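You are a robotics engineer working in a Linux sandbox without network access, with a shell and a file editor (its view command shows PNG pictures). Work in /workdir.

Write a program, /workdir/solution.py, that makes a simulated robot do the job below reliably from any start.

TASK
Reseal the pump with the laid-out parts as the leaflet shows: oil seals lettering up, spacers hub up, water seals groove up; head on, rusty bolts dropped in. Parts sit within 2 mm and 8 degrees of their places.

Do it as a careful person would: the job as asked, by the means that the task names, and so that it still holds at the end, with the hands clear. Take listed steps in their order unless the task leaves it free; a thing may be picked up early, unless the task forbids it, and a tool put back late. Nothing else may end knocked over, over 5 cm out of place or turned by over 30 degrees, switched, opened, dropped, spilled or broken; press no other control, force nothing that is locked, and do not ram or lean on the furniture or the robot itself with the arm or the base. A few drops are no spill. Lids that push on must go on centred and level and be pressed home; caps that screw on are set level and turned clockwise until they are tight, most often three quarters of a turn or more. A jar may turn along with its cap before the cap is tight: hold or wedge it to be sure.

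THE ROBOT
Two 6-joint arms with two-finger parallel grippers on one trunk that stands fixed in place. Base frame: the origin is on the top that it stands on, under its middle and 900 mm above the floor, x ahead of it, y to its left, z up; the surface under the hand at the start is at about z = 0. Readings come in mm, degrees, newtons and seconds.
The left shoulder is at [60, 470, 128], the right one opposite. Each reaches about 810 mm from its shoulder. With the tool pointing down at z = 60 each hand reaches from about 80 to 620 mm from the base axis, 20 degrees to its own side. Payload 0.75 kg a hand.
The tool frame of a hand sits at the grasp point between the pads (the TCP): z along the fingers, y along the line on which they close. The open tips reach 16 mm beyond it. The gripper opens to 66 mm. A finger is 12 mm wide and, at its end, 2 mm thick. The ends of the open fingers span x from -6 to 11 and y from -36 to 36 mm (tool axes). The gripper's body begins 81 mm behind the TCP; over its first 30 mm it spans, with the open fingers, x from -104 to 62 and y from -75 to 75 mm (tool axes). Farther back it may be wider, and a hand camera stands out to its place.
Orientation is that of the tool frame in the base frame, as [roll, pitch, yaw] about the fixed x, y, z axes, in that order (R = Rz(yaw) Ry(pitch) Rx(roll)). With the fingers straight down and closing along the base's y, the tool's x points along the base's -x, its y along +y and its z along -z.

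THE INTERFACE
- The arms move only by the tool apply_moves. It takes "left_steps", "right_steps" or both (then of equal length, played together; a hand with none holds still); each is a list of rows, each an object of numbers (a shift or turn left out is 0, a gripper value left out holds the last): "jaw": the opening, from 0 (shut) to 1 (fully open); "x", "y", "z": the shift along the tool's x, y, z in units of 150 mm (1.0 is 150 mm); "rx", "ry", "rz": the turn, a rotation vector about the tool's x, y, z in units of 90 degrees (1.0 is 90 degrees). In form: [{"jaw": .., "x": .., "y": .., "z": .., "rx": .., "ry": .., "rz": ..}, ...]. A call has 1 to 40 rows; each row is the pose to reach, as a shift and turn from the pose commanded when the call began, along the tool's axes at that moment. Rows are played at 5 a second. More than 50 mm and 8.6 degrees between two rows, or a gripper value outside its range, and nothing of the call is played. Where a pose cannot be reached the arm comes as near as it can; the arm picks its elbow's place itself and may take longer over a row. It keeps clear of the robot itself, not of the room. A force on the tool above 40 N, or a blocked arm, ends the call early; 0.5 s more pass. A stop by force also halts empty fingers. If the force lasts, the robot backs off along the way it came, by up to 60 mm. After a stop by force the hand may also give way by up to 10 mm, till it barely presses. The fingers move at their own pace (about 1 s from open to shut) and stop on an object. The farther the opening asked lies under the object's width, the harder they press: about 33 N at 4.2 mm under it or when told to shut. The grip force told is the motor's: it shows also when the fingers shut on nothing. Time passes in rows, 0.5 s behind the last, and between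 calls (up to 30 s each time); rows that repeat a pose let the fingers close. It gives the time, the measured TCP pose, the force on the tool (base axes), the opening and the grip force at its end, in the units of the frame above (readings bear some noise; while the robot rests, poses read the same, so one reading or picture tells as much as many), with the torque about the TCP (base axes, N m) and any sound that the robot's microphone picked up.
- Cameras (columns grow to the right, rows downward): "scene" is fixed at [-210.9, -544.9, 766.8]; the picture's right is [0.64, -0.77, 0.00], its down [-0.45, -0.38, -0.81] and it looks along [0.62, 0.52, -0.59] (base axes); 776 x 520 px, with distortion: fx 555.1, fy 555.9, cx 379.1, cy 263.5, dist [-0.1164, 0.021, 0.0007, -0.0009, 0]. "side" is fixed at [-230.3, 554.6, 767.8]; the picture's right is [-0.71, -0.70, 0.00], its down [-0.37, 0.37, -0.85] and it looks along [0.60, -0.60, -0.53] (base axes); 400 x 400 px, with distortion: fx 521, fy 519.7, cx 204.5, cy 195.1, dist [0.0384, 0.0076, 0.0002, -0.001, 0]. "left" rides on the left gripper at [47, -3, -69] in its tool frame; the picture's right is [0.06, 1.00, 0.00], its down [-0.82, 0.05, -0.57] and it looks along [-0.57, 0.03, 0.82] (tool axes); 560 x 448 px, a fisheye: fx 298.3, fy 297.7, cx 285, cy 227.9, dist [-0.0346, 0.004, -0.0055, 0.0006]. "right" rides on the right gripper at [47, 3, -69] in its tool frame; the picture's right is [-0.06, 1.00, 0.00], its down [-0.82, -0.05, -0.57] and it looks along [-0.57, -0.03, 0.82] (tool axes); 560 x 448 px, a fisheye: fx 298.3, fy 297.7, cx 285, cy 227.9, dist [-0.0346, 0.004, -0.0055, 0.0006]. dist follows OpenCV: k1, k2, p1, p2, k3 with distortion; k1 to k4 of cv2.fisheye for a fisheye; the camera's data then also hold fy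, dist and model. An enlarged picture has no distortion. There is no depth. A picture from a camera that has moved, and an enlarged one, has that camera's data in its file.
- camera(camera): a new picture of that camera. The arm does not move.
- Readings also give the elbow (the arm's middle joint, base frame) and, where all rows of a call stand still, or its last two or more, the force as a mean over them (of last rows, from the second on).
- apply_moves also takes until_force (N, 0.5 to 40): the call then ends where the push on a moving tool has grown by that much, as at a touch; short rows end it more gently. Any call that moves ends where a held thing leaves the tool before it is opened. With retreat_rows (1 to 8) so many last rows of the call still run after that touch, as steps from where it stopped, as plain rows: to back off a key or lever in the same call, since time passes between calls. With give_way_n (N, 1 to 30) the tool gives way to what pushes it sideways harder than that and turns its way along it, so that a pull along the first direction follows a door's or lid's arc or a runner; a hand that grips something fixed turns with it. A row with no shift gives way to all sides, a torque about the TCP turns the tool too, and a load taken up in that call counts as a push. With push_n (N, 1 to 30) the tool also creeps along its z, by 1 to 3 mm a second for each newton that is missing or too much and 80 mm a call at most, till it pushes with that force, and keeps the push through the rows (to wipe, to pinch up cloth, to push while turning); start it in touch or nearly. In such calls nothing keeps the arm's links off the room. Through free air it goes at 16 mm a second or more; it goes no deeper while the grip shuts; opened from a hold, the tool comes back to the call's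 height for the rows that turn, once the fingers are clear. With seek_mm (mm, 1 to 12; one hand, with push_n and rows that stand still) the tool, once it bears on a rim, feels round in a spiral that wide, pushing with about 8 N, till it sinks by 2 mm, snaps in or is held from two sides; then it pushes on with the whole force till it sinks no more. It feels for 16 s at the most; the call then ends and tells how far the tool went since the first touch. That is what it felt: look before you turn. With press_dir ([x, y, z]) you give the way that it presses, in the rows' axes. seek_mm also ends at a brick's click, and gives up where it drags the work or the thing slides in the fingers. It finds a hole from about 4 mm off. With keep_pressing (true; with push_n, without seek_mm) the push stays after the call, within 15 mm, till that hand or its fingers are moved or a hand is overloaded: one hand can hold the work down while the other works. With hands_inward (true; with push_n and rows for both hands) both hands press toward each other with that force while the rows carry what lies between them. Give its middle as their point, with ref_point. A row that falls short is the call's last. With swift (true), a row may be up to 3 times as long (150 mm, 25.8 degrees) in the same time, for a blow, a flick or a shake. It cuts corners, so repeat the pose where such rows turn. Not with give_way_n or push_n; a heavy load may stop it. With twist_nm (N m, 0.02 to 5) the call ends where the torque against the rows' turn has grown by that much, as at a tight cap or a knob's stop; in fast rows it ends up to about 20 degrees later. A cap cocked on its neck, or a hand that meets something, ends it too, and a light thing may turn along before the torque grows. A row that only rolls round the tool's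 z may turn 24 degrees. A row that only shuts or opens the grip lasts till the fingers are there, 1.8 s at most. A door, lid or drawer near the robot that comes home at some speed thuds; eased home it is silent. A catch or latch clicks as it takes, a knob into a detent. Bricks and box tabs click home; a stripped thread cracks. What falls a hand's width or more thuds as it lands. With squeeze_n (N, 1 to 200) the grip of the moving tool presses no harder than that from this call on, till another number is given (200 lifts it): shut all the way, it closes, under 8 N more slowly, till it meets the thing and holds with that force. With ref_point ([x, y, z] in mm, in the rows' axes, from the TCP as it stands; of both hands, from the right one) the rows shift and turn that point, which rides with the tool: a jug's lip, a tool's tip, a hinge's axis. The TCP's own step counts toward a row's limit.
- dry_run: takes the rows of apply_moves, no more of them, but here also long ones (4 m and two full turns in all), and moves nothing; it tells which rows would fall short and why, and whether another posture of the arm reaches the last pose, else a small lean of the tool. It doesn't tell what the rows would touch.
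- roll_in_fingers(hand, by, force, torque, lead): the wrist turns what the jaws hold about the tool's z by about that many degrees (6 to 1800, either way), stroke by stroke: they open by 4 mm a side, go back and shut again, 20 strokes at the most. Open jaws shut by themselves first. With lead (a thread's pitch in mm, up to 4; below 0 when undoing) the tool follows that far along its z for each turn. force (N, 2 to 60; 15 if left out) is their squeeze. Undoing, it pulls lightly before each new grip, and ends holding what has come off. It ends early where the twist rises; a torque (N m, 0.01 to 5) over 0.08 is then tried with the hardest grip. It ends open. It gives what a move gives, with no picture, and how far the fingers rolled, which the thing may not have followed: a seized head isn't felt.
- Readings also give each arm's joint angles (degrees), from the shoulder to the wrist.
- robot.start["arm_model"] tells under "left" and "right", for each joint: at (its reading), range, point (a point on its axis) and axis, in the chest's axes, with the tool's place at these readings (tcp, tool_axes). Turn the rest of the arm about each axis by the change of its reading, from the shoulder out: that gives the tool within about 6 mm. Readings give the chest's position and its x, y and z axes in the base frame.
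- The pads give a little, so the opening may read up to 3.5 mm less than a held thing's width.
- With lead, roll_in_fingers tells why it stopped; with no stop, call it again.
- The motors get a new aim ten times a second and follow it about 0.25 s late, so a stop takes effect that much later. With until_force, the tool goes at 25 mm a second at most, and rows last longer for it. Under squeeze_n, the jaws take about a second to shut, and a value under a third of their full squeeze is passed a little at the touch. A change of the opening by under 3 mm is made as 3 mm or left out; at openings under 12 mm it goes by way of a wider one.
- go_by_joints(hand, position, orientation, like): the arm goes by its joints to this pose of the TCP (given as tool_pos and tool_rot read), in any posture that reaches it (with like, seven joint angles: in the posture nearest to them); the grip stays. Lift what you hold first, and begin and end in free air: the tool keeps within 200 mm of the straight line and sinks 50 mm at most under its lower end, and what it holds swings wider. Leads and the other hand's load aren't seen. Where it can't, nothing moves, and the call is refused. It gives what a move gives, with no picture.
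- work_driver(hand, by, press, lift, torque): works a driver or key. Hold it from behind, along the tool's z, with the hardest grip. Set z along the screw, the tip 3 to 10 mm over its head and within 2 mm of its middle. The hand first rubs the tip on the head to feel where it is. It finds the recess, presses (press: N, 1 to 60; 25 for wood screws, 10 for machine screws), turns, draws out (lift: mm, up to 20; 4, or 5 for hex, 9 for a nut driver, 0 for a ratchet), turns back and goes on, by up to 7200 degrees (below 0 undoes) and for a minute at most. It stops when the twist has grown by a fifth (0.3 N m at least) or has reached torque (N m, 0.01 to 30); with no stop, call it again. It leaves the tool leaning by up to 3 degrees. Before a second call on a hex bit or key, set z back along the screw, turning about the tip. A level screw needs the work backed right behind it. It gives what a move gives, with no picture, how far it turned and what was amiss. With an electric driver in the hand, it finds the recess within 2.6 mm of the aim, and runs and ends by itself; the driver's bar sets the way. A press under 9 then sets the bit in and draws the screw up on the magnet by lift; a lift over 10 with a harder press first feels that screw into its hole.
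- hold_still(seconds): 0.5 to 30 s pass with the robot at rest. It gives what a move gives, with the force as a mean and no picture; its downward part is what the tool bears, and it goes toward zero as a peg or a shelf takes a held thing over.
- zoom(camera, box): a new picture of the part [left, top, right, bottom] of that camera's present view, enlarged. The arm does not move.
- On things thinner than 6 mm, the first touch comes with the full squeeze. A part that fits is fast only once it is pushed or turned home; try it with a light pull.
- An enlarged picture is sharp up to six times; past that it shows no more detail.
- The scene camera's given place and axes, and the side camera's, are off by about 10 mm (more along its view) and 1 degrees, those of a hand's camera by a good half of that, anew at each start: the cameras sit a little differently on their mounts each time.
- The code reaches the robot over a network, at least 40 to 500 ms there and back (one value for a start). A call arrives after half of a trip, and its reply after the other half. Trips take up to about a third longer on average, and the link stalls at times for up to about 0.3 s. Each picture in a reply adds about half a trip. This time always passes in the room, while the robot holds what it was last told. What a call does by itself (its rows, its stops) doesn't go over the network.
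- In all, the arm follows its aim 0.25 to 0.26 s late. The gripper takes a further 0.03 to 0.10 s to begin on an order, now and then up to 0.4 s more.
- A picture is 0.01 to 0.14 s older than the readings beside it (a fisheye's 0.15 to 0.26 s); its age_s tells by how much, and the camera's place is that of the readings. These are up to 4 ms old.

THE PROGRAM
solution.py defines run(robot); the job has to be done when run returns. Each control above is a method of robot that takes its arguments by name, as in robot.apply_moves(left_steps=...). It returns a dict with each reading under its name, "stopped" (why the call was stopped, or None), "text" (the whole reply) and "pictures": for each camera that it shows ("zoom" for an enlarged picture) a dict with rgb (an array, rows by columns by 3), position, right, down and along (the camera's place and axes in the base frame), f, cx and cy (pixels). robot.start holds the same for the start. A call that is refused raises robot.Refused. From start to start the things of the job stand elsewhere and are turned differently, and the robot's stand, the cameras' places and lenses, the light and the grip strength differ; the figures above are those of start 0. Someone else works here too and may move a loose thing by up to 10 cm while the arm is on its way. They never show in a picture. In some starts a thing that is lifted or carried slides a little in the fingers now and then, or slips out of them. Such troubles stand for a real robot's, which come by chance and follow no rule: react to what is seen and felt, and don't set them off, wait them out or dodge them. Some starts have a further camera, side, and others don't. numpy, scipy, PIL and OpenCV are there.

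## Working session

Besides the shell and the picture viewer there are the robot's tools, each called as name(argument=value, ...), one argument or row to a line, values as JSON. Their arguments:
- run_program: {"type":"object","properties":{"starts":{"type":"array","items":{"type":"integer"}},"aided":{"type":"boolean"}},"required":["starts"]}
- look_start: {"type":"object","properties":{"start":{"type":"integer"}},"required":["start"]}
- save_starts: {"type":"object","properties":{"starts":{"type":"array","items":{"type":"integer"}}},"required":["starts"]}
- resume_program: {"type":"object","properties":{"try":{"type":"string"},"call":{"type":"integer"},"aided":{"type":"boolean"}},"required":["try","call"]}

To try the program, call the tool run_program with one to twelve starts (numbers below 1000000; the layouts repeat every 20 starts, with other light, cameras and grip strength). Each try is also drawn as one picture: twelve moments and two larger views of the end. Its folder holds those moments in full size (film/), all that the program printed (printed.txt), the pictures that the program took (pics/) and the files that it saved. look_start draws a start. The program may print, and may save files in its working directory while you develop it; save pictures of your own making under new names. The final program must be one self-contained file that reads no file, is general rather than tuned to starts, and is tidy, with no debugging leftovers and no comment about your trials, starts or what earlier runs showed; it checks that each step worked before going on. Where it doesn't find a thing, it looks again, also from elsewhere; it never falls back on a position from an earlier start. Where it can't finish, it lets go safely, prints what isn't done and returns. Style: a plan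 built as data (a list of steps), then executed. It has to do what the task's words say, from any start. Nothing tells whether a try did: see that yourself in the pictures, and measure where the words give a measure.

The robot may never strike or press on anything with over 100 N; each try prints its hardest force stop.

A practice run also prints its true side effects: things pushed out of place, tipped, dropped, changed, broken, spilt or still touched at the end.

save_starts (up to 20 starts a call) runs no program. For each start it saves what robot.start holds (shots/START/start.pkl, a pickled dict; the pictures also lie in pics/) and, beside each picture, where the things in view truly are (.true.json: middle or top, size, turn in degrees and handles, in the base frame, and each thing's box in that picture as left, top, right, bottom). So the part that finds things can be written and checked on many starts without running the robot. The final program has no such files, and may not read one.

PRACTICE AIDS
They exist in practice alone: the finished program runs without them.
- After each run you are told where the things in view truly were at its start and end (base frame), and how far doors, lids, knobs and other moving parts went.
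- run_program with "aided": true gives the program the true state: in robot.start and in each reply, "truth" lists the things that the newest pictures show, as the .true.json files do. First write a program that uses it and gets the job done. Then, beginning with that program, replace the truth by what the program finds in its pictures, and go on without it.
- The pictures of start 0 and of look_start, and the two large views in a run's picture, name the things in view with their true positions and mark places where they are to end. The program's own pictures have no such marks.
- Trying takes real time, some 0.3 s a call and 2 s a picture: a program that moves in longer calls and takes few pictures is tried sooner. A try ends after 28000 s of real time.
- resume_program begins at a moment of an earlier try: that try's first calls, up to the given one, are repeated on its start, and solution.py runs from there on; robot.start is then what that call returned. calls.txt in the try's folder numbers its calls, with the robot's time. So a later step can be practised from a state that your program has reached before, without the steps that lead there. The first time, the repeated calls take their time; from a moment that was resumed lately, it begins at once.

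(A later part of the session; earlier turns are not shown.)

run_program(
  starts=[68,69,70,71,72,73,74,75,76,77,78,79],
)

```text
start 68: the program ran to its end; ended at 1166 s after 559 calls; force stops 0; side effects: none; picture: runs/040_start68/film.png
truly, at the start (base frame, mm): oil seal middle [471.0, 186.0, 2.0], turned 75.0 degrees; oil seal middle [554.0, 6.0, 2.0], turned -28.0 degrees; oil seal middle [399.0, -120.0, 2.0], turned -103.0 degrees; clean brass spacer middle [268.0, 127.0, 4.0], turned -87.0 degrees; clean brass spacer middle [401.0, 112.0, 4.0], turned 98.0 degrees; scuffed brass spacer middle [561.0, 195.0, 4.0], turned -43.0 degrees; water seal middle [311.0, -42.0, 3.0], turned -63.0 degrees; water seal middle [264.0, 55.0, 3.0], turned -101.0 degrees; water seal middle [344.0, -104.0, 3.0], turned 137.0 degrees; brass pump head middle [509.0, 113.0, 24.0], turned 2.0 degrees; rusty bolt middle [494.0, 25.0, 4.0], turned 12.0 degrees; rusty bolt middle [329.0, 116.0, 4.0], turned -2.0 degrees; rusty bolt middle [270.0, 90.0, 4.0], turned 180.0 degrees; rusty bolt middle [219.0, 115.0, 4.0], turned -93.0 degrees; rusty bolt middle [222.0, 24.0, 4.0], turned -100.0 degrees; large o-ring middle [269.0, 14.0, 1.0], turned 20.0 degrees
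truly, at the end (base frame, mm): oil seal middle [390.0, 280.0, 84.0], turned 104.0 degrees; oil seal middle [390.0, 310.0, 84.0], turned 21.0 degrees; oil seal middle [390.0, 340.0, 84.0], turned -12.0 degrees; clean brass spacer middle [390.0, 310.0, 91.0], turned -36.0 degrees; clean brass spacer middle [390.0, 340.0, 91.0], turned 143.0 degrees; scuffed brass spacer middle [390.0, 280.0, 91.0], turned -106.0 degrees; water seal middle [390.0, 310.0, 97.0], turned -92.0 degrees; water seal middle [390.0, 280.0, 97.0], turned -130.0 degrees; water seal middle [390.0, 340.0, 97.0], turned -133.0 degrees; brass pump head middle [389.0, 311.0, 106.0], turned -90.0 degrees; rusty bolt middle [368.0, 310.0, 92.0], turned 79.0 degrees; rusty bolt middle [367.0, 256.0, 92.0], turned 101.0 degrees; rusty bolt middle [412.0, 364.0, 92.0], turned -56.0 degrees; rusty bolt middle [412.0, 256.0, 92.0], turned 11.0 degrees; rusty bolt middle [367.0, 364.0, 92.0], turned 56.0 degrees; valve plug middle [390.0, 341.0, 133.0], turned -90.0 degrees
truly, parts that move: left pump plunger slides from -4 (shut) to 4 (open) mm: -0 at the start, -4.2 to -0 on the way, -4.2 at the end; torn carton flap turns from 0 (shut) to 120 (open) degrees: -0 at the start, -0 to -0 on the way, -0 at the end; right pump plunger slides from -4 (shut) to 4 (open) mm: -3.5 at the start, -4.2 to -3.5 on the way, -4.2 at the end; middle pump plunger slides from -4 (shut) to 4 (open) mm: 3.5 at the start, -4.2 to 3.5 on the way, -4.2 at the end
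calls 559 real 2316

start 69: the program ran to its end; ended at 1165 s after 574 calls; force stops 0; side effects: none; picture: runs/040_start69/film.png
truly, at the start (base frame, mm): oil seal middle [460.0, 74.0, 2.0], turned 117.0 degrees; oil seal middle [445.0, 28.0, 2.0], turned 37.0 degrees; oil seal middle [384.0, 26.0, 2.0], turned 160.0 degrees; clean brass spacer middle [387.0, 73.0, 4.0], turned -37.0 degrees; clean brass spacer middle [246.0, -146.0, 4.0], turned 136.0 degrees; scuffed brass spacer middle [337.0, -196.0, 4.0], turned 27.0 degrees; water seal middle [281.0, 93.0, 3.0], turned -146.0 degrees; water seal middle [497.0, -225.0, 3.0], turned 56.0 degrees; water seal middle [237.0, -213.0, 3.0], turned -12.0 degrees; brass pump head middle [561.0, 59.0, 24.0], turned -170.0 degrees; rusty bolt middle [407.0, -44.0, 4.0], turned -24.0 degrees; rusty bolt middle [330.0, 11.0, 4.0], turned 20.0 degrees; rusty bolt middle [274.0, 2.0, 4.0], turned -175.0 degrees; rusty bolt middle [213.0, 11.0, 4.0], turned -94.0 degrees; rusty bolt middle [223.0, -56.0, 4.0], turned -92.0 degrees; middle pump plunger middle [390.0, 210.0, 91.0], slid to 3.5 (shut -4.0, open 4.0)
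truly, at the end (base frame, mm): oil seal middle [390.0, 210.0, 84.0], turned 46.0 degrees; oil seal middle [390.0, 240.0, 84.0], turned -7.0 degrees; oil seal middle [390.0, 180.0, 84.0], turned 152.0 degrees; clean brass spacer middle [390.0, 210.0, 91.0], turned -112.0 degrees; clean brass spacer middle [390.0, 240.0, 91.0], turned -127.0 degrees; scuffed brass spacer middle [390.0, 180.0, 91.0], turned 143.0 degrees; water seal middle [390.0, 180.0, 97.0], turned -111.0 degrees; water seal middle [390.0, 240.0, 97.0], turned -175.0 degrees; water seal middle [390.0, 210.0, 97.0], turned 86.0 degrees; brass pump head middle [390.0, 210.0, 106.0], turned -90.0 degrees; rusty bolt middle [368.0, 210.0, 92.0], turned 56.0 degrees; rusty bolt middle [367.0, 156.0, 92.0], turned 34.0 degrees; rusty bolt middle [412.0, 264.0, 92.0], turned -123.0 degrees; rusty bolt middle [412.0, 156.0, 92.0], turned -101.0 degrees; rusty bolt middle [368.0, 264.0, 92.0], turned 56.0 degrees; tiny o-ring middle [230.0, -421.0, 5.0], turned -72.0 degrees
truly, parts that move: middle pump plunger slides from -4 (shut) to 4 (open) mm: 3.5 at the start, -4.2 to 3.5 on the way, -4.2 at the end; torn carton flap turns from 0 (shut) to 120 (open) degrees: -0 at the start, -0 to -0 on the way, -0 at the end; right pump plunger slides from -4 (shut) to 4 (open) mm: -3.5 at the start, -4.2 to -3.5 on the way, -4.2 at the end; left pump plunger slides from -4 (shut) to 4 (open) mm: -0 at the start, -4.2 to -0 on the way, -4.2 at the end
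calls 574 real 2390

start 70: the program ran to its end; ended at 1579 s after 706 calls; force stops 0; side effects: none; picture: runs/040_start70/film.png
truly, at the start (base frame, mm): oil seal middle [329.0, -211.0, 2.0], turned -171.0 degrees; oil seal middle [478.0, 38.0, 2.0], turned 149.0 degrees; oil seal middle [273.0, -170.0, 2.0], turned 35.0 degrees; clean brass spacer middle [427.0, -85.0, 4.0], turned 97.0 degrees; clean brass spacer middle [329.0, -3.0, 4.0], turned 83.0 degrees; scuffed brass spacer middle [416.0, -9.0, 4.0], turned -29.0 degrees; water seal middle [216.0, 33.0, 3.0], turned -169.0 degrees; water seal middle [237.0, -273.0, 3.0], turned -116.0 degrees; water seal middle [387.0, -261.0, 3.0], turned 116.0 degrees; brass pump head middle [527.0, -82.0, 24.0], turned -2.0 degrees; rusty bolt middle [389.0, -128.0, 4.0], turned -8.0 degrees; rusty bolt middle [375.0, 39.0, 4.0], turned -2.0 degrees; rusty bolt middle [280.0, -48.0, 4.0], turned 178.0 degrees; rusty bolt middle [222.0, -35.0, 4.0], turned -93.0 degrees; rusty bolt middle [221.0, -144.0, 4.0], turned -75.0 degrees; right pump plunger middle [390.0, 130.0, 84.0], slid to -3.5 (shut -4.0, open 4.0)
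truly, at the end (base frame, mm): oil seal middle [390.0, 160.0, 84.0], turned -60.0 degrees; oil seal middle [390.0, 130.0, 84.0], turned -171.0 degrees; oil seal middle [390.0, 190.0, 84.0], turned 157.0 degrees; clean brass spacer middle [390.0, 190.0, 91.0], turned -172.0 degrees; clean brass spacer middle [390.0, 160.0, 91.0], turned 128.0 degrees; scuffed brass spacer middle [390.0, 130.0, 91.0], turned -68.0 degrees; water seal middle [390.0, 130.0, 97.0], turned 171.0 degrees; water seal middle [390.0, 160.0, 97.0], turned -6.0 degrees; water seal middle [390.0, 190.0, 97.0], turned -156.0 degrees; brass pump head middle [389.0, 161.0, 106.0], turned -90.0 degrees; rusty bolt middle [368.0, 160.0, 92.0], turned 60.0 degrees; rusty bolt middle [412.0, 214.0, 92.0], turned -146.0 degrees; rusty bolt middle [367.0, 106.0, 92.0], turned 56.0 degrees; rusty bolt middle [412.0, 106.0, 92.0], turned -102.0 degrees; rusty bolt middle [367.0, 215.0, 92.0], turned 34.0 degrees; tiny o-ring middle [229.0, -479.0, 5.0], turned -83.0 degrees
truly, parts that move: right pump plunger slides from -4 (shut) to 4 (open) mm: -3.5 at the start, -4.2 to -3.5 on the way, -4.2 at the end; torn carton flap turns from 0 (shut) to 120 (open) degrees: -0 at the start, -0 to -0 on the way, -0 at the end; left pump plunger slides from -4 (shut) to 4 (open) mm: -0 at the start, -4.2 to -0 on the way, -4.2 at the end; middle pump plunger slides from -4 (shut) to 4 (open) mm: 3.5 at the start, -4.2 to 3.5 on the way, -4.2 at the end
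oil seal on plunger 3: no oil seal was found.
calls 706 real 2995

start 71: the program ran to its end; ended at 1528 s after 708 calls; force stops 0; side effects: none; picture: runs/040_start71/film.png
truly, at the start (base frame, mm): oil seal middle [288.0, 89.0, 2.0], turned 20.0 degrees; oil seal middle [453.0, -220.0, 2.0], turned -148.0 degrees; oil seal middle [354.0, -275.0, 2.0], turned 6.0 degrees; clean brass spacer middle [468.0, 77.0, 4.0], turned -144.0 degrees; clean brass spacer middle [447.0, 23.0, 4.0], turned -171.0 degrees; scuffed brass spacer middle [431.0, -26.0, 4.0], turned -87.0 degrees; water seal middle [351.0, -25.0, 4.0], turned -98.0 degrees; water seal middle [304.0, -181.0, 3.0], turned -134.0 degrees; water seal middle [382.0, 74.0, 3.0], turned 27.0 degrees; brass pump head middle [562.0, 4.0, 24.0], turned 79.0 degrees; rusty bolt middle [472.0, -79.0, 4.0], turned 7.0 degrees; rusty bolt middle [370.0, 24.0, 4.0], turned 4.0 degrees; rusty bolt middle [284.0, 28.0, 4.0], turned 178.0 degrees; rusty bolt middle [220.0, 23.0, 4.0], turned -69.0 degrees; rusty bolt middle [225.0, -73.0, 4.0], turned -82.0 degrees; middle pump plunger middle [390.0, 210.0, 91.0], slid to 3.5 (shut -4.0, open 4.0)
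truly, at the end (base frame, mm): oil seal middle [390.0, 180.0, 84.0], turned 38.0 degrees; oil seal middle [390.0, 210.0, 84.0], turned -19.0 degrees; oil seal middle [390.0, 240.0, 84.0], turned 129.0 degrees; clean brass spacer middle [390.0, 210.0, 91.0], turned 143.0 degrees; clean brass spacer middle [390.0, 240.0, 91.0], turned 153.0 degrees; scuffed brass spacer middle [390.0, 180.0, 91.0], turned -22.0 degrees; water seal middle [390.0, 210.0, 97.0], turned -158.0 degrees; water seal middle [390.0, 240.0, 97.0], turned -33.0 degrees; water seal middle [390.0, 180.0, 97.0], turned -44.0 degrees; brass pump head middle [390.0, 211.0, 106.0], turned -90.0 degrees; rusty bolt middle [368.0, 211.0, 92.0], turned 56.0 degrees; rusty bolt middle [368.0, 156.0, 92.0], turned 79.0 degrees; rusty bolt middle [412.0, 264.0, 92.0], turned -101.0 degrees; rusty bolt middle [412.0, 156.0, 92.0], turned -101.0 degrees; rusty bolt middle [368.0, 265.0, 92.0], turned 56.0 degrees; tiny o-ring middle [213.0, -421.0, 5.0], turned -82.0 degrees
truly, parts that move: middle pump plunger slides from -4 (shut) to 4 (open) mm: 3.5 at the start, -4.2 to 3.5 on the way, -4.2 at the end; pump hand wheel turns from 0 (shut) to 360 (open) degrees: 0 at the start, 0 to 0 on the way, 0 at the end; torn carton flap turns from 0 (shut) to 120 (open) degrees: -0 at the start, -0 to -0 on the way, -0 at the end; left pump plunger slides from -4 (shut) to 4 (open) mm: -0 at the start, -4.2 to -0 on the way, -4.2 at the end; right pump plunger slides from -4 (shut) to 4 (open) mm: -3.5 at the start, -4.2 to -3.5 on the way, -4.2 at the end
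oil seal on plunger 3: the oil seal is not where it lay.
calls 708 real 3095

start 72: the program ran to its end; ended at 1663 s after 840 calls; force stops 0; side effects: none; picture: runs/040_start72/film.png
truly, at the start (base frame, mm): oil seal middle [346.0, -165.0, 2.0], turned 93.0 degrees; oil seal middle [265.0, -184.0, 2.0], turned 132.0 degrees; oil seal middle [429.0, 63.0, 2.0], turned -132.0 degrees; clean brass spacer middle [481.0, -129.0, 4.0], turned -175.0 degrees; clean brass spacer middle [397.0, 175.0, 4.0], turned 135.0 degrees; scuffed brass spacer middle [304.0, -112.0, 4.0], turned 102.0 degrees; water seal middle [271.0, 85.0, 3.0], turned -84.0 degrees; water seal middle [278.0, 189.0, 3.0], turned -153.0 degrees; water seal middle [221.0, -11.0, 3.0], turned 85.0 degrees; brass pump head middle [518.0, 149.0, 24.0], turned 105.0 degrees; rusty bolt middle [478.0, 23.0, 4.0], turned -4.0 degrees; rusty bolt middle [354.0, 130.0, 4.0], turned -1.0 degrees; rusty bolt middle [299.0, 123.0, 4.0], turned -179.0 degrees; rusty bolt middle [219.0, 116.0, 4.0], turned -68.0 degrees; rusty bolt middle [215.0, 57.0, 4.0], turned -68.0 degrees; right pump plunger middle [390.0, 280.0, 84.0], slid to -3.5 (shut -4.0, open 4.0)
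truly, at the end (base frame, mm): oil seal middle [390.0, 340.0, 84.0], turned -169.0 degrees; oil seal middle [390.0, 310.0, 84.0], turned 154.0 degrees; oil seal middle [390.0, 280.0, 84.0], turned -141.0 degrees; clean brass spacer middle [390.0, 340.0, 91.0], turned -72.0 degrees; clean brass spacer middle [390.0, 310.0, 91.0], turned 53.0 degrees; scuffed brass spacer middle [390.0, 280.0, 91.0], turned -156.0 degrees; water seal middle [390.0, 310.0, 97.0], turned -81.0 degrees; water seal middle [390.0, 280.0, 97.0], turned -132.0 degrees; water seal middle [390.0, 340.0, 97.0], turned 88.0 degrees; brass pump head middle [390.0, 310.0, 106.0], turned -90.0 degrees; rusty bolt middle [478.0, 23.0, 4.0], turned -4.0 degrees; rusty bolt middle [427.0, 147.0, 4.0], turned -94.0 degrees; rusty bolt middle [412.0, 364.0, 92.0], turned -154.0 degrees; rusty bolt middle [412.0, 256.0, 102.0], turned -123.0 degrees; rusty bolt middle [368.0, 256.0, 92.0], turned 116.0 degrees; valve plug middle [390.0, 340.0, 133.0], turned -90.0 degrees
truly, parts that move: right pump plunger slides from -4 (shut) to 4 (open) mm: -3.5 at the start, -4.2 to -3.5 on the way, -4.2 at the end; left pump plunger slides from -4 (shut) to 4 (open) mm: -0 at the start, -4.2 to -0 on the way, -4.2 at the end; torn carton flap turns from 0 (shut) to 120 (open) degrees: -0 at the start, -0 to -0 on the way, -0 at the end; middle pump plunger slides from -4 (shut) to 4 (open) mm: 3.5 at the start, -4.2 to 3.5 on the way, -4.2 at the end; press ram slides from 0 (shut) to 50 (open) mm: -0 at the start, -0 to -0 on the way, -0 at the end
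oil seal on plunger 2: the oil seal is not where it lay.
Stopped: the bolt does not go into its hole. Not done: bolt in boss 4, bolt in boss 5, all bolts down.
calls 840 real 3430

start 73: the program ran to its end; ended at 1482 s after 688 calls; force stops 2, the hardest at 40 N; side effects: none; picture: runs/040_start73/film.png
truly, at the start (base frame, mm): oil seal middle [567.0, -71.0, 2.0], turned -6.0 degrees; oil seal middle [394.0, 20.0, 2.0], turned -160.0 degrees; oil seal middle [339.0, -121.0, 2.0], turned -172.0 degrees; clean brass spacer middle [270.0, 4.0, 6.0], turned -46.0 degrees; clean brass spacer middle [293.0, -144.0, 4.0], turned 55.0 degrees; scuffed brass spacer middle [441.0, 106.0, 4.0], turned -130.0 degrees; water seal middle [378.0, -243.0, 3.0], turned -102.0 degrees; water seal middle [229.0, -156.0, 3.0], turned 122.0 degrees; water seal middle [379.0, 123.0, 3.0], turned 109.0 degrees; brass pump head middle [554.0, 87.0, 24.0], turned 64.0 degrees; rusty bolt middle [458.0, 34.0, 4.0], turned -26.0 degrees; rusty bolt middle [361.0, 59.0, 4.0], turned -1.0 degrees; rusty bolt middle [302.0, 54.0, 4.0], turned 175.0 degrees; rusty bolt middle [231.0, 69.0, 4.0], turned -98.0 degrees; rusty bolt middle [218.0, 8.0, 4.0], turned -104.0 degrees; right pump plunger middle [390.0, 230.0, 84.0], slid to -3.5 (shut -4.0, open 4.0)
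truly, at the end (base frame, mm): oil seal middle [390.0, 290.0, 84.0], turned 38.0 degrees; oil seal middle [390.0, 230.0, 84.0], turned -160.0 degrees; oil seal middle [390.0, 260.0, 84.0], turned -61.0 degrees; clean brass spacer middle [390.0, 260.0, 91.0], turned -68.0 degrees; clean brass spacer middle [390.0, 290.0, 91.0], turned 158.0 degrees; scuffed brass spacer middle [390.0, 230.0, 91.0], turned -95.0 degrees; water seal middle [390.0, 290.0, 97.0], turned 31.0 degrees; water seal middle [390.0, 260.0, 97.0], turned -158.0 degrees; water seal middle [390.0, 230.0, 97.0], turned 49.0 degrees; brass pump head middle [389.0, 259.0, 106.0], turned -90.0 degrees; rusty bolt middle [368.0, 259.0, 92.0], turned 56.0 degrees; rusty bolt middle [367.0, 314.0, 92.0], turned 79.0 degrees; rusty bolt middle [412.0, 314.0, 92.0], turned -64.0 degrees; rusty bolt middle [412.0, 205.0, 92.0], turned -101.0 degrees; rusty bolt middle [367.0, 205.0, 92.0], turned 34.0 degrees; valve plug middle [389.0, 289.0, 133.0], turned -90.0 degrees
truly, parts that move: right pump plunger slides from -4 (shut) to 4 (open) mm: -3.5 at the start, -4.2 to -3.5 on the way, -4.2 at the end; left pump plunger slides from -4 (shut) to 4 (open) mm: -0 at the start, -4.2 to -0 on the way, -4.2 at the end; torn carton flap turns from 0 (shut) to 120 (open) degrees: -0 at the start, -0 to -0 on the way, -0 at the end; middle pump plunger slides from -4 (shut) to 4 (open) mm: 3.5 at the start, -4.2 to 3.5 on the way, -4.2 at the end
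calls 688 real 3158

start 74: the program ran to its end; ended at 1420 s after 706 calls; force stops 0; side effects: none; picture: runs/040_start74/film.png
truly, at the start (base frame, mm): oil seal middle [411.0, 182.0, 2.0], turned 56.0 degrees; oil seal middle [261.0, -119.0, 2.0], turned -174.0 degrees; oil seal middle [375.0, 43.0, 2.0], turned 27.0 degrees; clean brass spacer middle [533.0, -103.0, 4.0], turned 34.0 degrees; clean brass spacer middle [414.0, 129.0, 4.0], turned 133.0 degrees; scuffed brass spacer middle [561.0, -17.0, 4.0], turned -92.0 degrees; water seal middle [275.0, -162.0, 3.0], turned -40.0 degrees; water seal middle [223.0, -29.0, 3.0], turned 101.0 degrees; water seal middle [533.0, 112.0, 3.0], turned -82.0 degrees; brass pump head middle [543.0, 186.0, 24.0], turned -174.0 degrees; rusty bolt middle [510.0, 36.0, 4.0], turned 25.0 degrees; rusty bolt middle [480.0, 107.0, 4.0], turned 17.0 degrees; rusty bolt middle [271.0, 123.0, 4.0], turned 179.0 degrees; rusty bolt middle [227.0, 120.0, 4.0], turned -96.0 degrees; rusty bolt middle [217.0, 47.0, 4.0], turned -66.0 degrees; right pump plunger middle [390.0, 280.0, 84.0], slid to -3.5 (shut -4.0, open 4.0)
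truly, at the end (base frame, mm): oil seal middle [390.0, 280.0, 84.0], turned -37.0 degrees; oil seal middle [390.0, 340.0, 84.0], turned -52.0 degrees; clean brass spacer middle [390.0, 340.0, 91.0], turned 112.0 degrees; clean brass spacer middle [390.0, 310.0, 91.0], turned 173.0 degrees; scuffed brass spacer middle [390.0, 280.0, 91.0], turned -85.0 degrees; water seal middle [390.0, 340.0, 97.0], turned 117.0 degrees; water seal middle [390.0, 280.0, 97.0], turned 95.0 degrees; water seal middle [390.0, 310.0, 97.0], turned -37.0 degrees; brass pump head middle [390.0, 311.0, 106.0], turned -90.0 degrees; rusty bolt middle [368.0, 310.0, 92.0], turned 56.0 degrees; rusty bolt middle [368.0, 364.0, 92.0], turned 56.0 degrees; rusty bolt middle [412.0, 364.0, 92.0], turned -161.0 degrees; rusty bolt middle [412.0, 256.0, 92.0], turned -115.0 degrees; rusty bolt middle [367.0, 256.0, 92.0], turned 79.0 degrees; valve plug middle [390.0, 341.0, 133.0], turned -90.0 degrees; valve plug middle [390.0, 311.0, 133.0], turned -90.0 degrees
truly, parts that move: right pump plunger slides from -4 (shut) to 4 (open) mm: -3.5 at the start, -4.2 to -3.5 on the way, -4.2 at the end; left pump plunger slides from -4 (shut) to 4 (open) mm: -0 at the start, -4.2 to 4.2 on the way, -4.2 at the end; torn carton flap turns from 0 (shut) to 120 (open) degrees: -0 at the start, -0 to -0 on the way, -0 at the end; middle pump plunger slides from -4 (shut) to 4 (open) mm: 3.5 at the start, -4.2 to 3.5 on the way, -4.2 at the end; press ram slides from 0 (shut) to 50 (open) mm: -0 at the start, -0 to -0 on the way, -0 at the end
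water seal on plunger 3: the water seal is not where it lay.
calls 706 real 3053

start 75: the program ran to its end; ended at 1355 s after 635 calls; force stops 0; side effects: none; picture: runs/040_start75/film.png
truly, at the start (base frame, mm): oil seal middle [223.0, -113.0, 2.0], turned -62.0 degrees; oil seal middle [395.0, 8.0, 2.0], turned -83.0 degrees; oil seal middle [523.0, -62.0, 2.0], turned 7.0 degrees; clean brass spacer middle [288.0, -80.0, 6.0], turned -49.0 degrees; clean brass spacer middle [245.0, -161.0, 4.0], turned 160.0 degrees; scuffed brass spacer middle [388.0, 69.0, 4.0], turned -89.0 degrees; water seal middle [347.0, -79.0, 4.0], turned 169.0 degrees; water seal middle [539.0, 78.0, 3.0], turned 138.0 degrees; water seal middle [479.0, 94.0, 3.0], turned 81.0 degrees; brass pump head middle [534.0, 11.0, 24.0], turned -4.0 degrees; rusty bolt middle [396.0, -32.0, 4.0], turned 5.0 degrees; rusty bolt middle [310.0, 20.0, 4.0], turned -3.0 degrees; rusty bolt middle [276.0, -22.0, 4.0], turned -178.0 degrees; rusty bolt middle [260.0, 22.0, 4.0], turned -87.0 degrees; rusty bolt middle [212.0, 4.0, 4.0], turned -97.0 degrees; right pump plunger middle [390.0, 180.0, 84.0], slid to -3.5 (shut -4.0, open 4.0)
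truly, at the end (base frame, mm): oil seal middle [390.0, 210.0, 84.0], turned 8.0 degrees; oil seal middle [390.0, 180.0, 84.0], turned -94.0 degrees; oil seal middle [390.0, 240.0, 84.0], turned 56.0 degrees; clean brass spacer middle [390.0, 210.0, 91.0], turned 22.0 degrees; clean brass spacer middle [390.0, 240.0, 91.0], turned -99.0 degrees; scuffed brass spacer middle [390.0, 180.0, 91.0], turned -150.0 degrees; water seal middle [390.0, 210.0, 97.0], turned -146.0 degrees; water seal middle [390.0, 240.0, 97.0], turned -89.0 degrees; water seal middle [390.0, 180.0, 97.0], turned 1.0 degrees; brass pump head middle [390.0, 211.0, 106.0], turned -90.0 degrees; rusty bolt middle [368.0, 210.0, 92.0], turned 33.0 degrees; rusty bolt middle [367.0, 156.0, 92.0], turned 34.0 degrees; rusty bolt middle [368.0, 264.0, 92.0], turned 56.0 degrees; rusty bolt middle [412.0, 265.0, 92.0], turned -169.0 degrees; rusty bolt middle [412.0, 156.0, 92.0], turned -124.0 degrees; valve plug middle [390.0, 241.0, 133.0], turned -90.0 degrees
truly, parts that move: right pump plunger slides from -4 (shut) to 4 (open) mm: -3.5 at the start, -4.2 to -3.5 on the way, -4.1 at the end; torn carton flap turns from 0 (shut) to 120 (open) degrees: -0 at the start, -0 to -0 on the way, -0 at the end; pump hand wheel turns from 0 (shut) to 360 (open) degrees: 0 at the start, 0 to 0 on the way, 0 at the end; left pump plunger slides from -4 (shut) to 4 (open) mm: -0 at the start, -4.2 to -0 on the way, -4.2 at the end; middle pump plunger slides from -4 (shut) to 4 (open) mm: 3.5 at the start, -4.2 to 3.5 on the way, -4.2 at the end
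calls 635 real 2666

start 76: the program ran to its end; ended at 1535 s after 648 calls; force stops 4, the hardest at 40 N; side effects: none; picture: runs/040_start76/film.png
truly, at the start (base frame, mm): oil seal middle [437.0, -51.0, 2.0], turned -37.0 degrees; oil seal middle [513.0, 76.0, 2.0], turned -78.0 degrees; oil seal middle [217.0, -161.0, 2.0], turned -88.0 degrees; clean brass spacer middle [424.0, 70.0, 4.0], turned 20.0 degrees; clean brass spacer middle [342.0, -73.0, 6.0], turned 33.0 degrees; scuffed brass spacer middle [333.0, -248.0, 4.0], turned -93.0 degrees; water seal middle [474.0, 89.0, 3.0], turned -177.0 degrees; water seal middle [268.0, -159.0, 3.0], turned -65.0 degrees; water seal middle [369.0, 80.0, 3.0], turned -98.0 degrees; brass pump head middle [567.0, -40.0, 24.0], turned 170.0 degrees; rusty bolt middle [435.0, -15.0, 4.0], turned 1.0 degrees; rusty bolt middle [368.0, 11.0, 4.0], turned 4.0 degrees; rusty bolt middle [305.0, 19.0, 4.0], turned -178.0 degrees; rusty bolt middle [240.0, 20.0, 4.0], turned -75.0 degrees; rusty bolt middle [221.0, -52.0, 4.0], turned -94.0 degrees; middle pump plunger middle [390.0, 210.0, 91.0], slid to 3.5 (shut -4.0, open 4.0)
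truly, at the end (base frame, mm): oil seal middle [390.0, 210.0, 84.0], turned 36.0 degrees; oil seal middle [390.0, 180.0, 84.0], turned -126.0 degrees; oil seal middle [390.0, 240.0, 84.0], turned 7.0 degrees; clean brass spacer middle [390.0, 210.0, 91.0], turned -28.0 degrees; clean brass spacer middle [390.0, 240.0, 91.0], turned 97.0 degrees; scuffed brass spacer middle [390.0, 180.0, 91.0], turned 8.0 degrees; water seal middle [390.0, 210.0, 97.0], turned 96.0 degrees; water seal middle [390.0, 240.0, 97.0], turned 3.0 degrees; water seal middle [390.0, 180.0, 97.0], turned -173.0 degrees; brass pump head middle [390.0, 210.0, 106.0], turned -90.0 degrees; rusty bolt middle [368.0, 210.0, 92.0], turned 11.0 degrees; rusty bolt middle [368.0, 264.0, 92.0], turned 34.0 degrees; rusty bolt middle [412.0, 264.0, 92.0], turned -124.0 degrees; rusty bolt middle [412.0, 156.0, 92.0], turned -125.0 degrees; rusty bolt middle [368.0, 156.0, 92.0], turned 34.0 degrees; valve plug middle [390.0, 240.0, 133.0], turned -90.0 degrees
truly, parts that move: middle pump plunger slides from -4 (shut) to 4 (open) mm: 3.5 at the start, -4.2 to 3.5 on the way, -4.2 at the end; pump hand wheel turns from 0 (shut) to 360 (open) degrees: 0 at the start, 0 to 0 on the way, 0 at the end; torn carton flap turns from 0 (shut) to 120 (open) degrees: -0 at the start, -0 to -0 on the way, -0 at the end; left pump plunger slides from -4 (shut) to 4 (open) mm: -0 at the start, -4.2 to -0 on the way, -4.2 at the end; right pump plunger slides from -4 (shut) to 4 (open) mm: -3.5 at the start, -4.2 to -3.5 on the way, -4.2 at the end
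calls 648 real 3185

start 77: the program ran to its end; ended at 1185 s after 610 calls; force stops 0; side effects: none; picture: runs/040_start77/film.png
truly, at the start (base frame, mm): oil seal middle [301.0, -231.0, 2.0], turned 148.0 degrees; oil seal middle [387.0, -24.0, 2.0], turned 88.0 degrees; oil seal middle [274.0, 46.0, 2.0], turned 36.0 degrees; clean brass spacer middle [211.0, -69.0, 4.0], turned 137.0 degrees; clean brass spacer middle [343.0, 125.0, 4.0], turned 59.0 degrees; scuffed brass spacer middle [400.0, 106.0, 4.0], turned 43.0 degrees; water seal middle [253.0, 141.0, 3.0], turned 6.0 degrees; water seal middle [476.0, -164.0, 3.0], turned 79.0 degrees; water seal middle [418.0, 42.0, 3.0], turned -161.0 degrees; brass pump head middle [564.0, 78.0, 24.0], turned 115.0 degrees; rusty bolt middle [467.0, 31.0, 4.0], turned -23.0 degrees; rusty bolt middle [348.0, 63.0, 4.0], turned 4.0 degrees; rusty bolt middle [283.0, 83.0, 4.0], turned 172.0 degrees; rusty bolt middle [225.0, 68.0, 4.0], turned -102.0 degrees; rusty bolt middle [229.0, 10.0, 4.0], turned -80.0 degrees; middle pump plunger middle [390.0, 260.0, 91.0], slid to 3.5 (shut -4.0, open 4.0)
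truly, at the end (base frame, mm): oil seal middle [390.0, 290.0, 84.0], turned -99.0 degrees; oil seal middle [390.0, 260.0, 84.0], turned 57.0 degrees; oil seal middle [390.0, 230.0, 84.0], turned 96.0 degrees; clean brass spacer middle [390.0, 290.0, 91.0], turned -173.0 degrees; clean brass spacer middle [390.0, 260.0, 91.0], turned -8.0 degrees; scuffed brass spacer middle [390.0, 230.0, 91.0], turned 82.0 degrees; water seal middle [390.0, 290.0, 97.0], turned 180.0 degrees; water seal middle [390.0, 260.0, 97.0], turned 159.0 degrees; brass pump head middle [390.0, 260.0, 106.0], turned -90.0 degrees; rusty bolt middle [368.0, 260.0, 92.0], turned 56.0 degrees; rusty bolt middle [368.0, 314.0, 92.0], turned 101.0 degrees; rusty bolt middle [413.0, 314.0, 92.0], turned -124.0 degrees; rusty bolt middle [412.0, 206.0, 92.0], turned -124.0 degrees; rusty bolt middle [368.0, 206.0, 92.0], turned 34.0 degrees; valve plug middle [391.0, 290.0, 133.0], turned -90.0 degrees; valve plug middle [390.0, 260.0, 133.0], turned -90.0 degrees
truly, parts that move: middle pump plunger slides from -4 (shut) to 4 (open) mm: 3.5 at the start, -4.2 to 3.5 on the way, -4.2 at the end; left pump plunger slides from -4 (shut) to 4 (open) mm: -0 at the start, -4.2 to -0 on the way, -4.2 at the end; torn carton flap turns from 0 (shut) to 120 (open) degrees: -0 at the start, -0 to -0 on the way, -0 at the end; right pump plunger slides from -4 (shut) to 4 (open) mm: -3.5 at the start, -4.2 to -3.5 on the way, -4.2 at the end
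bolt in boss 1: the bolt is not where it lay.
calls 610 real 2525

start 78: the program ran to its end; ended at 1219 s after 617 calls; force stops 0; side effects: none; picture: runs/040_start78/film.png
truly, at the start (base frame, mm): oil seal middle [218.0, -76.0, 2.0], turned -92.0 degrees; oil seal middle [457.0, 3.0, 3.0], turned 43.0 degrees; oil seal middle [442.0, -188.0, 2.0], turned -38.0 degrees; clean brass spacer middle [373.0, -234.0, 4.0], turned -27.0 degrees; clean brass spacer middle [297.0, -120.0, 4.0], turned 35.0 degrees; scuffed brass spacer middle [345.0, 116.0, 4.0], turned 7.0 degrees; water seal middle [441.0, 143.0, 3.0], turned 172.0 degrees; water seal middle [284.0, 14.0, 3.0], turned 81.0 degrees; water seal middle [557.0, 0.0, 3.0], turned -168.0 degrees; brass pump head middle [569.0, 146.0, 24.0], turned -1.0 degrees; rusty bolt middle [422.0, 66.0, 4.0], turned -7.0 degrees; rusty bolt middle [347.0, 70.0, 4.0], turned -23.0 degrees; rusty bolt middle [289.0, 63.0, 4.0], turned 165.0 degrees; rusty bolt middle [210.0, 62.0, 4.0], turned -89.0 degrees; rusty bolt middle [216.0, 6.0, 4.0], turned -71.0 degrees; middle pump plunger middle [390.0, 260.0, 91.0], slid to 3.5 (shut -4.0, open 4.0)
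truly, at the end (base frame, mm): oil seal middle [390.0, 230.0, 84.0], turned -70.0 degrees; oil seal middle [390.0, 260.0, 84.0], turned 85.0 degrees; oil seal middle [390.0, 290.0, 84.0], turned 63.0 degrees; clean brass spacer middle [390.0, 290.0, 91.0], turned 113.0 degrees; clean brass spacer middle [390.0, 260.0, 91.0], turned 143.0 degrees; scuffed brass spacer middle [390.0, 230.0, 91.0], turned -35.0 degrees; water seal middle [390.0, 230.0, 97.0], turned 7.0 degrees; water seal middle [390.0, 260.0, 97.0], turned 104.0 degrees; water seal middle [390.0, 290.0, 97.0], turned -88.0 degrees; brass pump head middle [390.0, 261.0, 106.0], turned -90.0 degrees; rusty bolt middle [368.0, 260.0, 92.0], turned 56.0 degrees; rusty bolt middle [368.0, 314.0, 92.0], turned 80.0 degrees; rusty bolt middle [412.0, 314.0, 92.0], turned -169.0 degrees; rusty bolt middle [412.0, 206.0, 92.0], turned -102.0 degrees; rusty bolt middle [368.0, 206.0, 92.0], turned 79.0 degrees; valve plug middle [390.0, 291.0, 133.0], turned -90.0 degrees
truly, parts that move: middle pump plunger slides from -4 (shut) to 4 (open) mm: 3.5 at the start, -4.2 to 3.5 on the way, -4.2 at the end; left pump plunger slides from -4 (shut) to 4 (open) mm: -0 at the start, -4.2 to -0 on the way, -4.2 at the end; torn carton flap turns from 0 (shut) to 120 (open) degrees: -0 at the start, -0 to -0 on the way, -0 at the end; right pump plunger slides from -4 (shut) to 4 (open) mm: -3.5 at the start, -4.2 to -3.5 on the way, -4.2 at the end
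calls 617 real 2416

start 79: the program ran to its end; ended at 1298 s after 618 calls; force stops 0; side effects: none; picture: runs/040_start79/film.png
truly, at the start (base frame, mm): oil seal middle [206.0, -166.0, 2.0], turned -19.0 degrees; oil seal middle [364.0, 57.0, 2.0], turned -58.0 degrees; oil seal middle [503.0, -239.0, 2.0], turned 170.0 degrees; clean brass spacer middle [479.0, 15.0, 4.0], turned -180.0 degrees; clean brass spacer middle [266.0, -52.0, 6.0], turned 171.0 degrees; scuffed brass spacer middle [431.0, 71.0, 4.0], turned 18.0 degrees; water seal middle [298.0, 87.0, 3.0], turned -28.0 degrees; water seal middle [318.0, -221.0, 3.0], turned 72.0 degrees; water seal middle [305.0, -172.0, 3.0], turned -17.0 degrees; brass pump head middle [554.0, 92.0, 24.0], turned -4.0 degrees; rusty bolt middle [418.0, -9.0, 4.0], turned 13.0 degrees; rusty bolt middle [315.0, 25.0, 4.0], turned 8.0 degrees; rusty bolt middle [274.0, -10.0, 4.0], turned 168.0 degrees; rusty bolt middle [221.0, 16.0, 4.0], turned -91.0 degrees; rusty bolt middle [222.0, -86.0, 4.0], turned -75.0 degrees; right pump plunger middle [390.0, 180.0, 84.0], slid to -3.5 (shut -4.0, open 4.0)
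truly, at the end (base frame, mm): oil seal middle [390.0, 210.0, 84.0], turned 53.0 degrees; oil seal middle [390.0, 180.0, 84.0], turned -3.0 degrees; oil seal middle [390.0, 240.0, 84.0], turned -60.0 degrees; clean brass spacer middle [390.0, 240.0, 91.0], turned -37.0 degrees; clean brass spacer middle [390.0, 210.0, 91.0], turned 128.0 degrees; scuffed brass spacer middle [390.0, 180.0, 91.0], turned -37.0 degrees; water seal middle [390.0, 180.0, 97.0], turned -23.0 degrees; water seal middle [390.0, 240.0, 97.0], turned 144.0 degrees; water seal middle [390.0, 210.0, 97.0], turned 51.0 degrees; brass pump head middle [390.0, 211.0, 106.0], turned -90.0 degrees; rusty bolt middle [368.0, 210.0, 92.0], turned 56.0 degrees; rusty bolt middle [412.0, 264.0, 92.0], turned -146.0 degrees; rusty bolt middle [368.0, 156.0, 92.0], turned 56.0 degrees; rusty bolt middle [412.0, 156.0, 92.0], turned -131.0 degrees; rusty bolt middle [368.0, 264.0, 92.0], turned 57.0 degrees; tiny o-ring middle [227.0, -459.0, 5.0], turned -88.0 degrees
truly, parts that move: right pump plunger slides from -4 (shut) to 4 (open) mm: -3.5 at the start, -4.2 to -3.5 on the way, -4.2 at the end; pump hand wheel turns from 0 (shut) to 360 (open) degrees: 0 at the start, 0 to 0 on the way, 0 at the end; torn carton flap turns from 0 (shut) to 120 (open) degrees: -0 at the start, -0 to -0 on the way, -0 at the end; middle pump plunger slides from -4 (shut) to 4 (open) mm: 3.5 at the start, -4.2 to 3.5 on the way, -4.2 at the end; left pump plunger slides from -4 (shut) to 4 (open) mm: -0 at the start, -4.2 to -0 on the way, -4.1 at the end
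calls 618 real 2630
```

```bash
cd /workdir; awk '/STEP head/{f=1} f' runs/040_start72/out.txt | grep -v "^\[[0-9]*\] tip\|relocate\|down \[" | cut -c1-170 | head -150
```

```text
[392] === STEP head on the pump t 786 real 1488
[394] head [518.83 147.14   3.83] [-3.67 -1.36  2.48] -165.41 0.93 43.00 [1.00 1.00 1.00 1.00 1.00 1.00 0.73]
[394] RESULT head [ 128.24 -161.27  -80.81] [   0.17   -0.24 -165.15]
[394] hop left 38 -44 -120 [ 30.04  32.9   80.1   19.22  49.09 -52.21]
[397] round tower [1.23 0.27 1.39]
[399] took head left 25.10 [2.06 0.76 1.33] 32.80 804.20
[400] lifted 41.75 [ 29.9   33.13  71.79  17.2   56.38 -49.47] [-16.50 8.90 -11.80] 25.10
[403] swung [148.41  60.73  46.33] [  73.7    33.08   71.66    7.37  100.44 -161.27] [2.20 -5.20 -13.10] 25.10
[404] set down -1.73 [  73.75   35.79   75.67    7.14   93.51 -161.99] [3.50 -9.40 1.00] 25.10 825.20
[407] NO CLEAR WAY left [147.37  60.27  71.08] [142.89  49.56 137.42]
[409] head [148.96  60.2    1.79] [ 0.42  0.06 -2.04] 30.80 0.98 48.00 [1.00 1.00 1.00 1.00 1.00 1.00 0.92]
[409] RESULT head [-241.22 -249.94  -82.48] [-0.17  0.07 31.07]
[411] seat [ 0.12 -0.3   0.13] [ 0.01  0.   -0.07] 0.97 [1.00 0.88 1.00 1.00 1.00]
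[413] head [149.    60.23   1.9 ] [0.04 0.02 0.11] 30.81 0.99 48.00 [1.00 1.00 1.00 1.00 1.00 0.99 0.99]
[416] round tower [-0.62  0.98 -0.06]
[418] took head left 25.40 [-0.8   0.26 -0.06] 32.90 855.30
[420] head in hand [ 0.63  0.41 -0.08] [ 0.15 -0.01 -0.07] 0.81 25.40 862.60
[420] over pump 0 0 [ 0.88  4.22 42.22] [ 0.28 -0.14  0.06] [16.60 -8.10 -9.20]
[425] aligned [ 1.92  1.05 26.1 ] 871.00
[426] came to [-0.3   1.4   8.14] 873.60
[427] head in hand [-0.03  0.13  0.01] [ 0.24  0.02 -0.03] 0.81 25.40 873.60
[427] over pump 0 0 [-0.79  1.62  8.04] [ 0.37 -0.69 -0.6 ] [-3.90 2.80 -0.90]
[428] came to [ 0.4  -2.03  6.79] 879.50
[429] head in hand [-0.08  2.51 -0.2 ] [ 3.46 -0.24  0.45] 0.82 25.40 879.50
[429] over pump 0 0 [-0.86  0.25  6.7 ] [ 3.47 -0.47  0.17] [-6.40 3.20 -2.50]
[430] came to [-1.73  1.81  1.01] 885.40
[432] head in hand [ 0.03 -2.47 -0.26] [-3.37  0.26  0.51] 0.75 25.40 887.20
[432] over pump 1.60 0 [ 0.65 -0.22  0.19] [0.33 0.27 0.56] [-11.00 4.30 0.50]
[437] head [391.71 307.82  85.2 ] [-0.37  0.03 -0.3 ] 0.19 0.97 48.00 [1.00 1.00 1.00 1.00 1.00 0.96 0.95]
[437] RESULT head [ 0.38 -0.9   0.03] [-0.1   0.1   0.46]
[437] === STEP bolt in boss 1 t 894 real 1793
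[450] NO CLEAR WAY left [182.43 115.2   21.78] [161.8  101.34  23.5 ]
[461] hold bolt [ 2.63  0.77 12.29] [-1.02  0.27 -0.91] 1.21 0.75 jaw 8.70
[461] boss 0 [0.36 1.34 0.09] 0.99 [-120 1] [ 11.67  32.15  68.87  44.48 109.12  81.88]
[461] try 0 0 1.80 4.50
[470] shank True 0.00
[474] standing 0.31 0.65
[474] RESULT bolt 0 standing
[474] === STEP bolt in boss 2 t 969 real 1918
[484] NO CLEAR WAY left [288.2  122.61  26.5 ] [433.64 358.3  173.13]
[486] hold bolt [ 4.77  0.78 12.05] [ 0.31  0.28 -0.39] 1.57 0.63 jaw 8.70
[486] boss 1 [-0.82  0.8  -0.12] 1.00 [-95 1] [-6.99 18.59 90.42 45.13 99.42 80.59]
[486] try 0 0 1.80 4.50
[493] missed
[496] hold bolt [ 5.07  0.65 11.65] [ 0.31 -0.13 -0.4 ] 3.20 0.60 jaw 8.70
[496] boss 1 [ 1.71  0.57 -0.16] 1.00 [-155 -1] [ -0.97  28.53  74.77  29.93 121.69  18.57]
[496] try 1 0 2.40 5.50
[506] shank True 0.00
[511] standing 0.91 0.38
[511] RESULT bolt 1 down
[511] === STEP bolt in boss 3 t 1041 real 2072
[533] hold bolt [ 3.99  0.87 12.19] [-0.2   0.37 -0.67] 1.01 0.61 jaw 8.70
[533] boss 2 [ 0.69 -1.15 -0.15] 1.00 [80 1] [ 60.    18.32  90.78 -44.75 105.43 -31.6 ]
[533] try 0 0 1.80 4.50
[542] shank True 0.00
[546] standing 0.83 0.38
[546] RESULT bolt 2 down
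[546] === STEP bolt in boss 4 t 1114 real 2208
[559] hold bolt [ 4.99  0.35 12.7 ] [ 0.45 -0.15  0.01] 10.20 0.56 jaw 8.70
[559] boss 3 [-1.26 -0.65 -0.26] 1.00 [65 1] [ 53.59  -4.83 122.13 -55.15  85.69 -38.72]
[559] try 0 0 1.80 4.50
[566] shank True 1.00
[566] missed
[569] hold bolt [ 5.1   0.76 12.88] [0.1  0.41 0.18] 1.71 0.55 jaw 8.70
[569] boss 3 [-1.1   0.34 -0.  ] 0.48 [30 1] [ 40.77 -28.53 137.59 -49.57  50.42 -79.28]
[569] try 1 0 2.40 5.50
[579] shank True 0.83
[579] missed
[582] hold bolt [ 5.13  0.71 12.92] [ 0.03 -0.05  0.03] 2.48 0.65 jaw 8.70
[582] boss 3 [-0.94  0.89 -0.02] 0.68 [20 1] [ 33.83 -33.08 141.28 -44.4   38.71 -94.94]
[582] try 2 1.00 1.80 4.50
[592] shank True 1.00
[592] missed
[595] hold bolt [ 4.99  0.36 12.85] [-0.14 -0.35 -0.07] 4.40 0.51 jaw 8.70
[595] boss 3 [-0.01 -0.7   0.11] 0.56 [15 -1] [  51.1   -11.38  125.28  -55.16   68.66 -101.85]
[595] try 3 -1.00 1.80 4.50
[604] shank True 1.00
[604] missed
[622] hold bolt [ 6.1   0.59 10.98] [-0.11  0.09 -0.49] 9.33 0.65 jaw 8.70
[622] boss 3 [ 1.27 -1.07 -0.11] 1.00 [65 1] [ 53.91  -5.14 122.96 -55.04  85.57 -38.09]
[622] try 4 0 1.80 4.50
[628] missed
[631] hold bolt [ 6.48  0.09 11.  ] [ 0.38 -0.5   0.02] 9.07 0.46 jaw 8.70
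[631] boss 3 [0.45 1.34 0.01] 0.56 [45 1] [ 47.74 -21.06 133.23 -53.7   63.62 -59.04]
[631] try 5 0 2.40 5.50
[641] shank True 1.00
[641] missed
[644] hold bolt [ 6.36  0.51 10.84] [-0.12  0.42 -0.15] 2.63 0.52 jaw 8.70
[644] boss 3 [ 0.23 -0.06 -0.02] 0.77 [65 1] [ 53.61  -4.47 122.52 -55.43  85.16 -38.28]
[644] try 6 1.00 1.80 4.50
[653] shank True 1.00
[653] missed
[656] hold bolt [ 6.38  0.71 10.86] [0.01 0.2  0.02] 1.24 0.52 jaw 8.70
[656] boss 3 [-0.11  0.22  0.08] 0.76 [65 1] [ 54.03  -3.26 122.34 -56.27  86.92 -36.95]
[656] try 7 -1.00 1.80 4.50
[666] shank True 1.00
[666] missed
[682] hold bolt [ 4.87  0.51 12.33] [ 0.08  0.01 -0.37] 9.89 0.59 jaw 8.70
[682] boss 3 [ 0.07  0.08 -0.13] 1.00 [65 1] [ 53.17  -4.78 121.71 -54.56  85.66 -39.73]
[682] try 8 0 1.80 4.50
[691] shank True 1.00
[691] missed
[694] hold bolt [ 4.99  0.7  12.59] [0.11 0.19 0.26] 1.14 0.58 jaw 8.70
[694] boss 3 [-0.71  0.31 -0.03] 0.72 [45 1] [ 46.89 -21.19 132.33 -51.93  63.14 -61.48]
[694] try 9 0 2.40 5.50
[705] shank True 1.00
[705] missed
[708] hold bolt [ 4.85  0.7  12.82] [-0.13 -0.    0.23] 2.58 0.59 jaw 8.70
[708] boss 3 [-0.6   1.    0.06] 0.66 [20 1] [ 33.53 -32.95 141.27 -43.66  38.52 -95.7 ]
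[708] try 10 1.00 1.80 4.50
[716] shank True 1.00
[716] missed
[720] hold bolt [ 4.5   0.47 12.63] [-0.35 -0.23 -0.19] 6.22 0.56 jaw 8.70
[720] boss 3 [-0.69 -0.78  0.01] 0.56 [-55 -1] [  5.22 -32.07 141.83  42.66  38.5   92.19]
[720] try 11 -1.00 1.80 4.50
[730] shank True 1.00
[730] missed
[783] hold bolt [ 4.93  0.92 12.63] [ 0.48  0.42 -0.28] 10.12 0.67 jaw 8.70
[783] boss 3 [ 1.21 -1.41 -0.08] 1.00 [70 1] [ 52.88  -2.32 118.83 -52.6   89.43 -37.17]
[783] try 12 0 1.80 4.50
[794] shank True 1.00
[794] missed
[797] hold bolt [ 5.03  0.44 12.54] [ 0.09 -0.47 -0.1 ] 1.74 0.50 jaw 8.70
[797] boss 3 [-0.81  0.96  0.12] 0.65 [25 1] [ 36.94 -30.29 138.96 -45.73  44.54 -88.54]
[797] try 13 0 2.40 5.50
[804] shank True 1.00
[804] missed
[807] hold bolt [ 4.78  0.53 12.53] [-0.25  0.09 -0.  ] 2.91 0.49 jaw 8.70
[807] boss 3 [-0.52  0.03  0.  ] 0.52 [20 1] [ 34.6  -32.72 141.07 -45.4   39.94 -94.01]
[807] try 14 1.00 1.80 4.50
[818] shank True 1.00
[818] missed
[821] hold bolt [ 4.7   0.45 12.52] [-0.08 -0.09 -0.01] 6.34 0.46 jaw 8.70
[821] boss 3 [-1.96  0.08  0.01] 0.51 [15 -1] [  51.15  -11.68  125.65  -55.64   68.53 -101.49]
[821] try 15 -1.00 1.80 4.50
[832] shank True 1.00
[832] missed
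[838] FAILED Traceback (most recent call last):
  File "solution.py", line 2712, in perform
    try: plain_perform(w,step)
         ~~~~~~~~~~~~~^^^^^^^^
  File "solution.py", line 2646, in perform
    step.action(self, part, step.place)
    ~~~~~~~~~~~^^^^^^^^^^^^^^^^^^^^^^^^
  File "solution.py", line 2569, in drop_bolt
    raise Failed("the bolt does not go into its hole")
<run_path>.Failed: the bolt does not go into its hole
```

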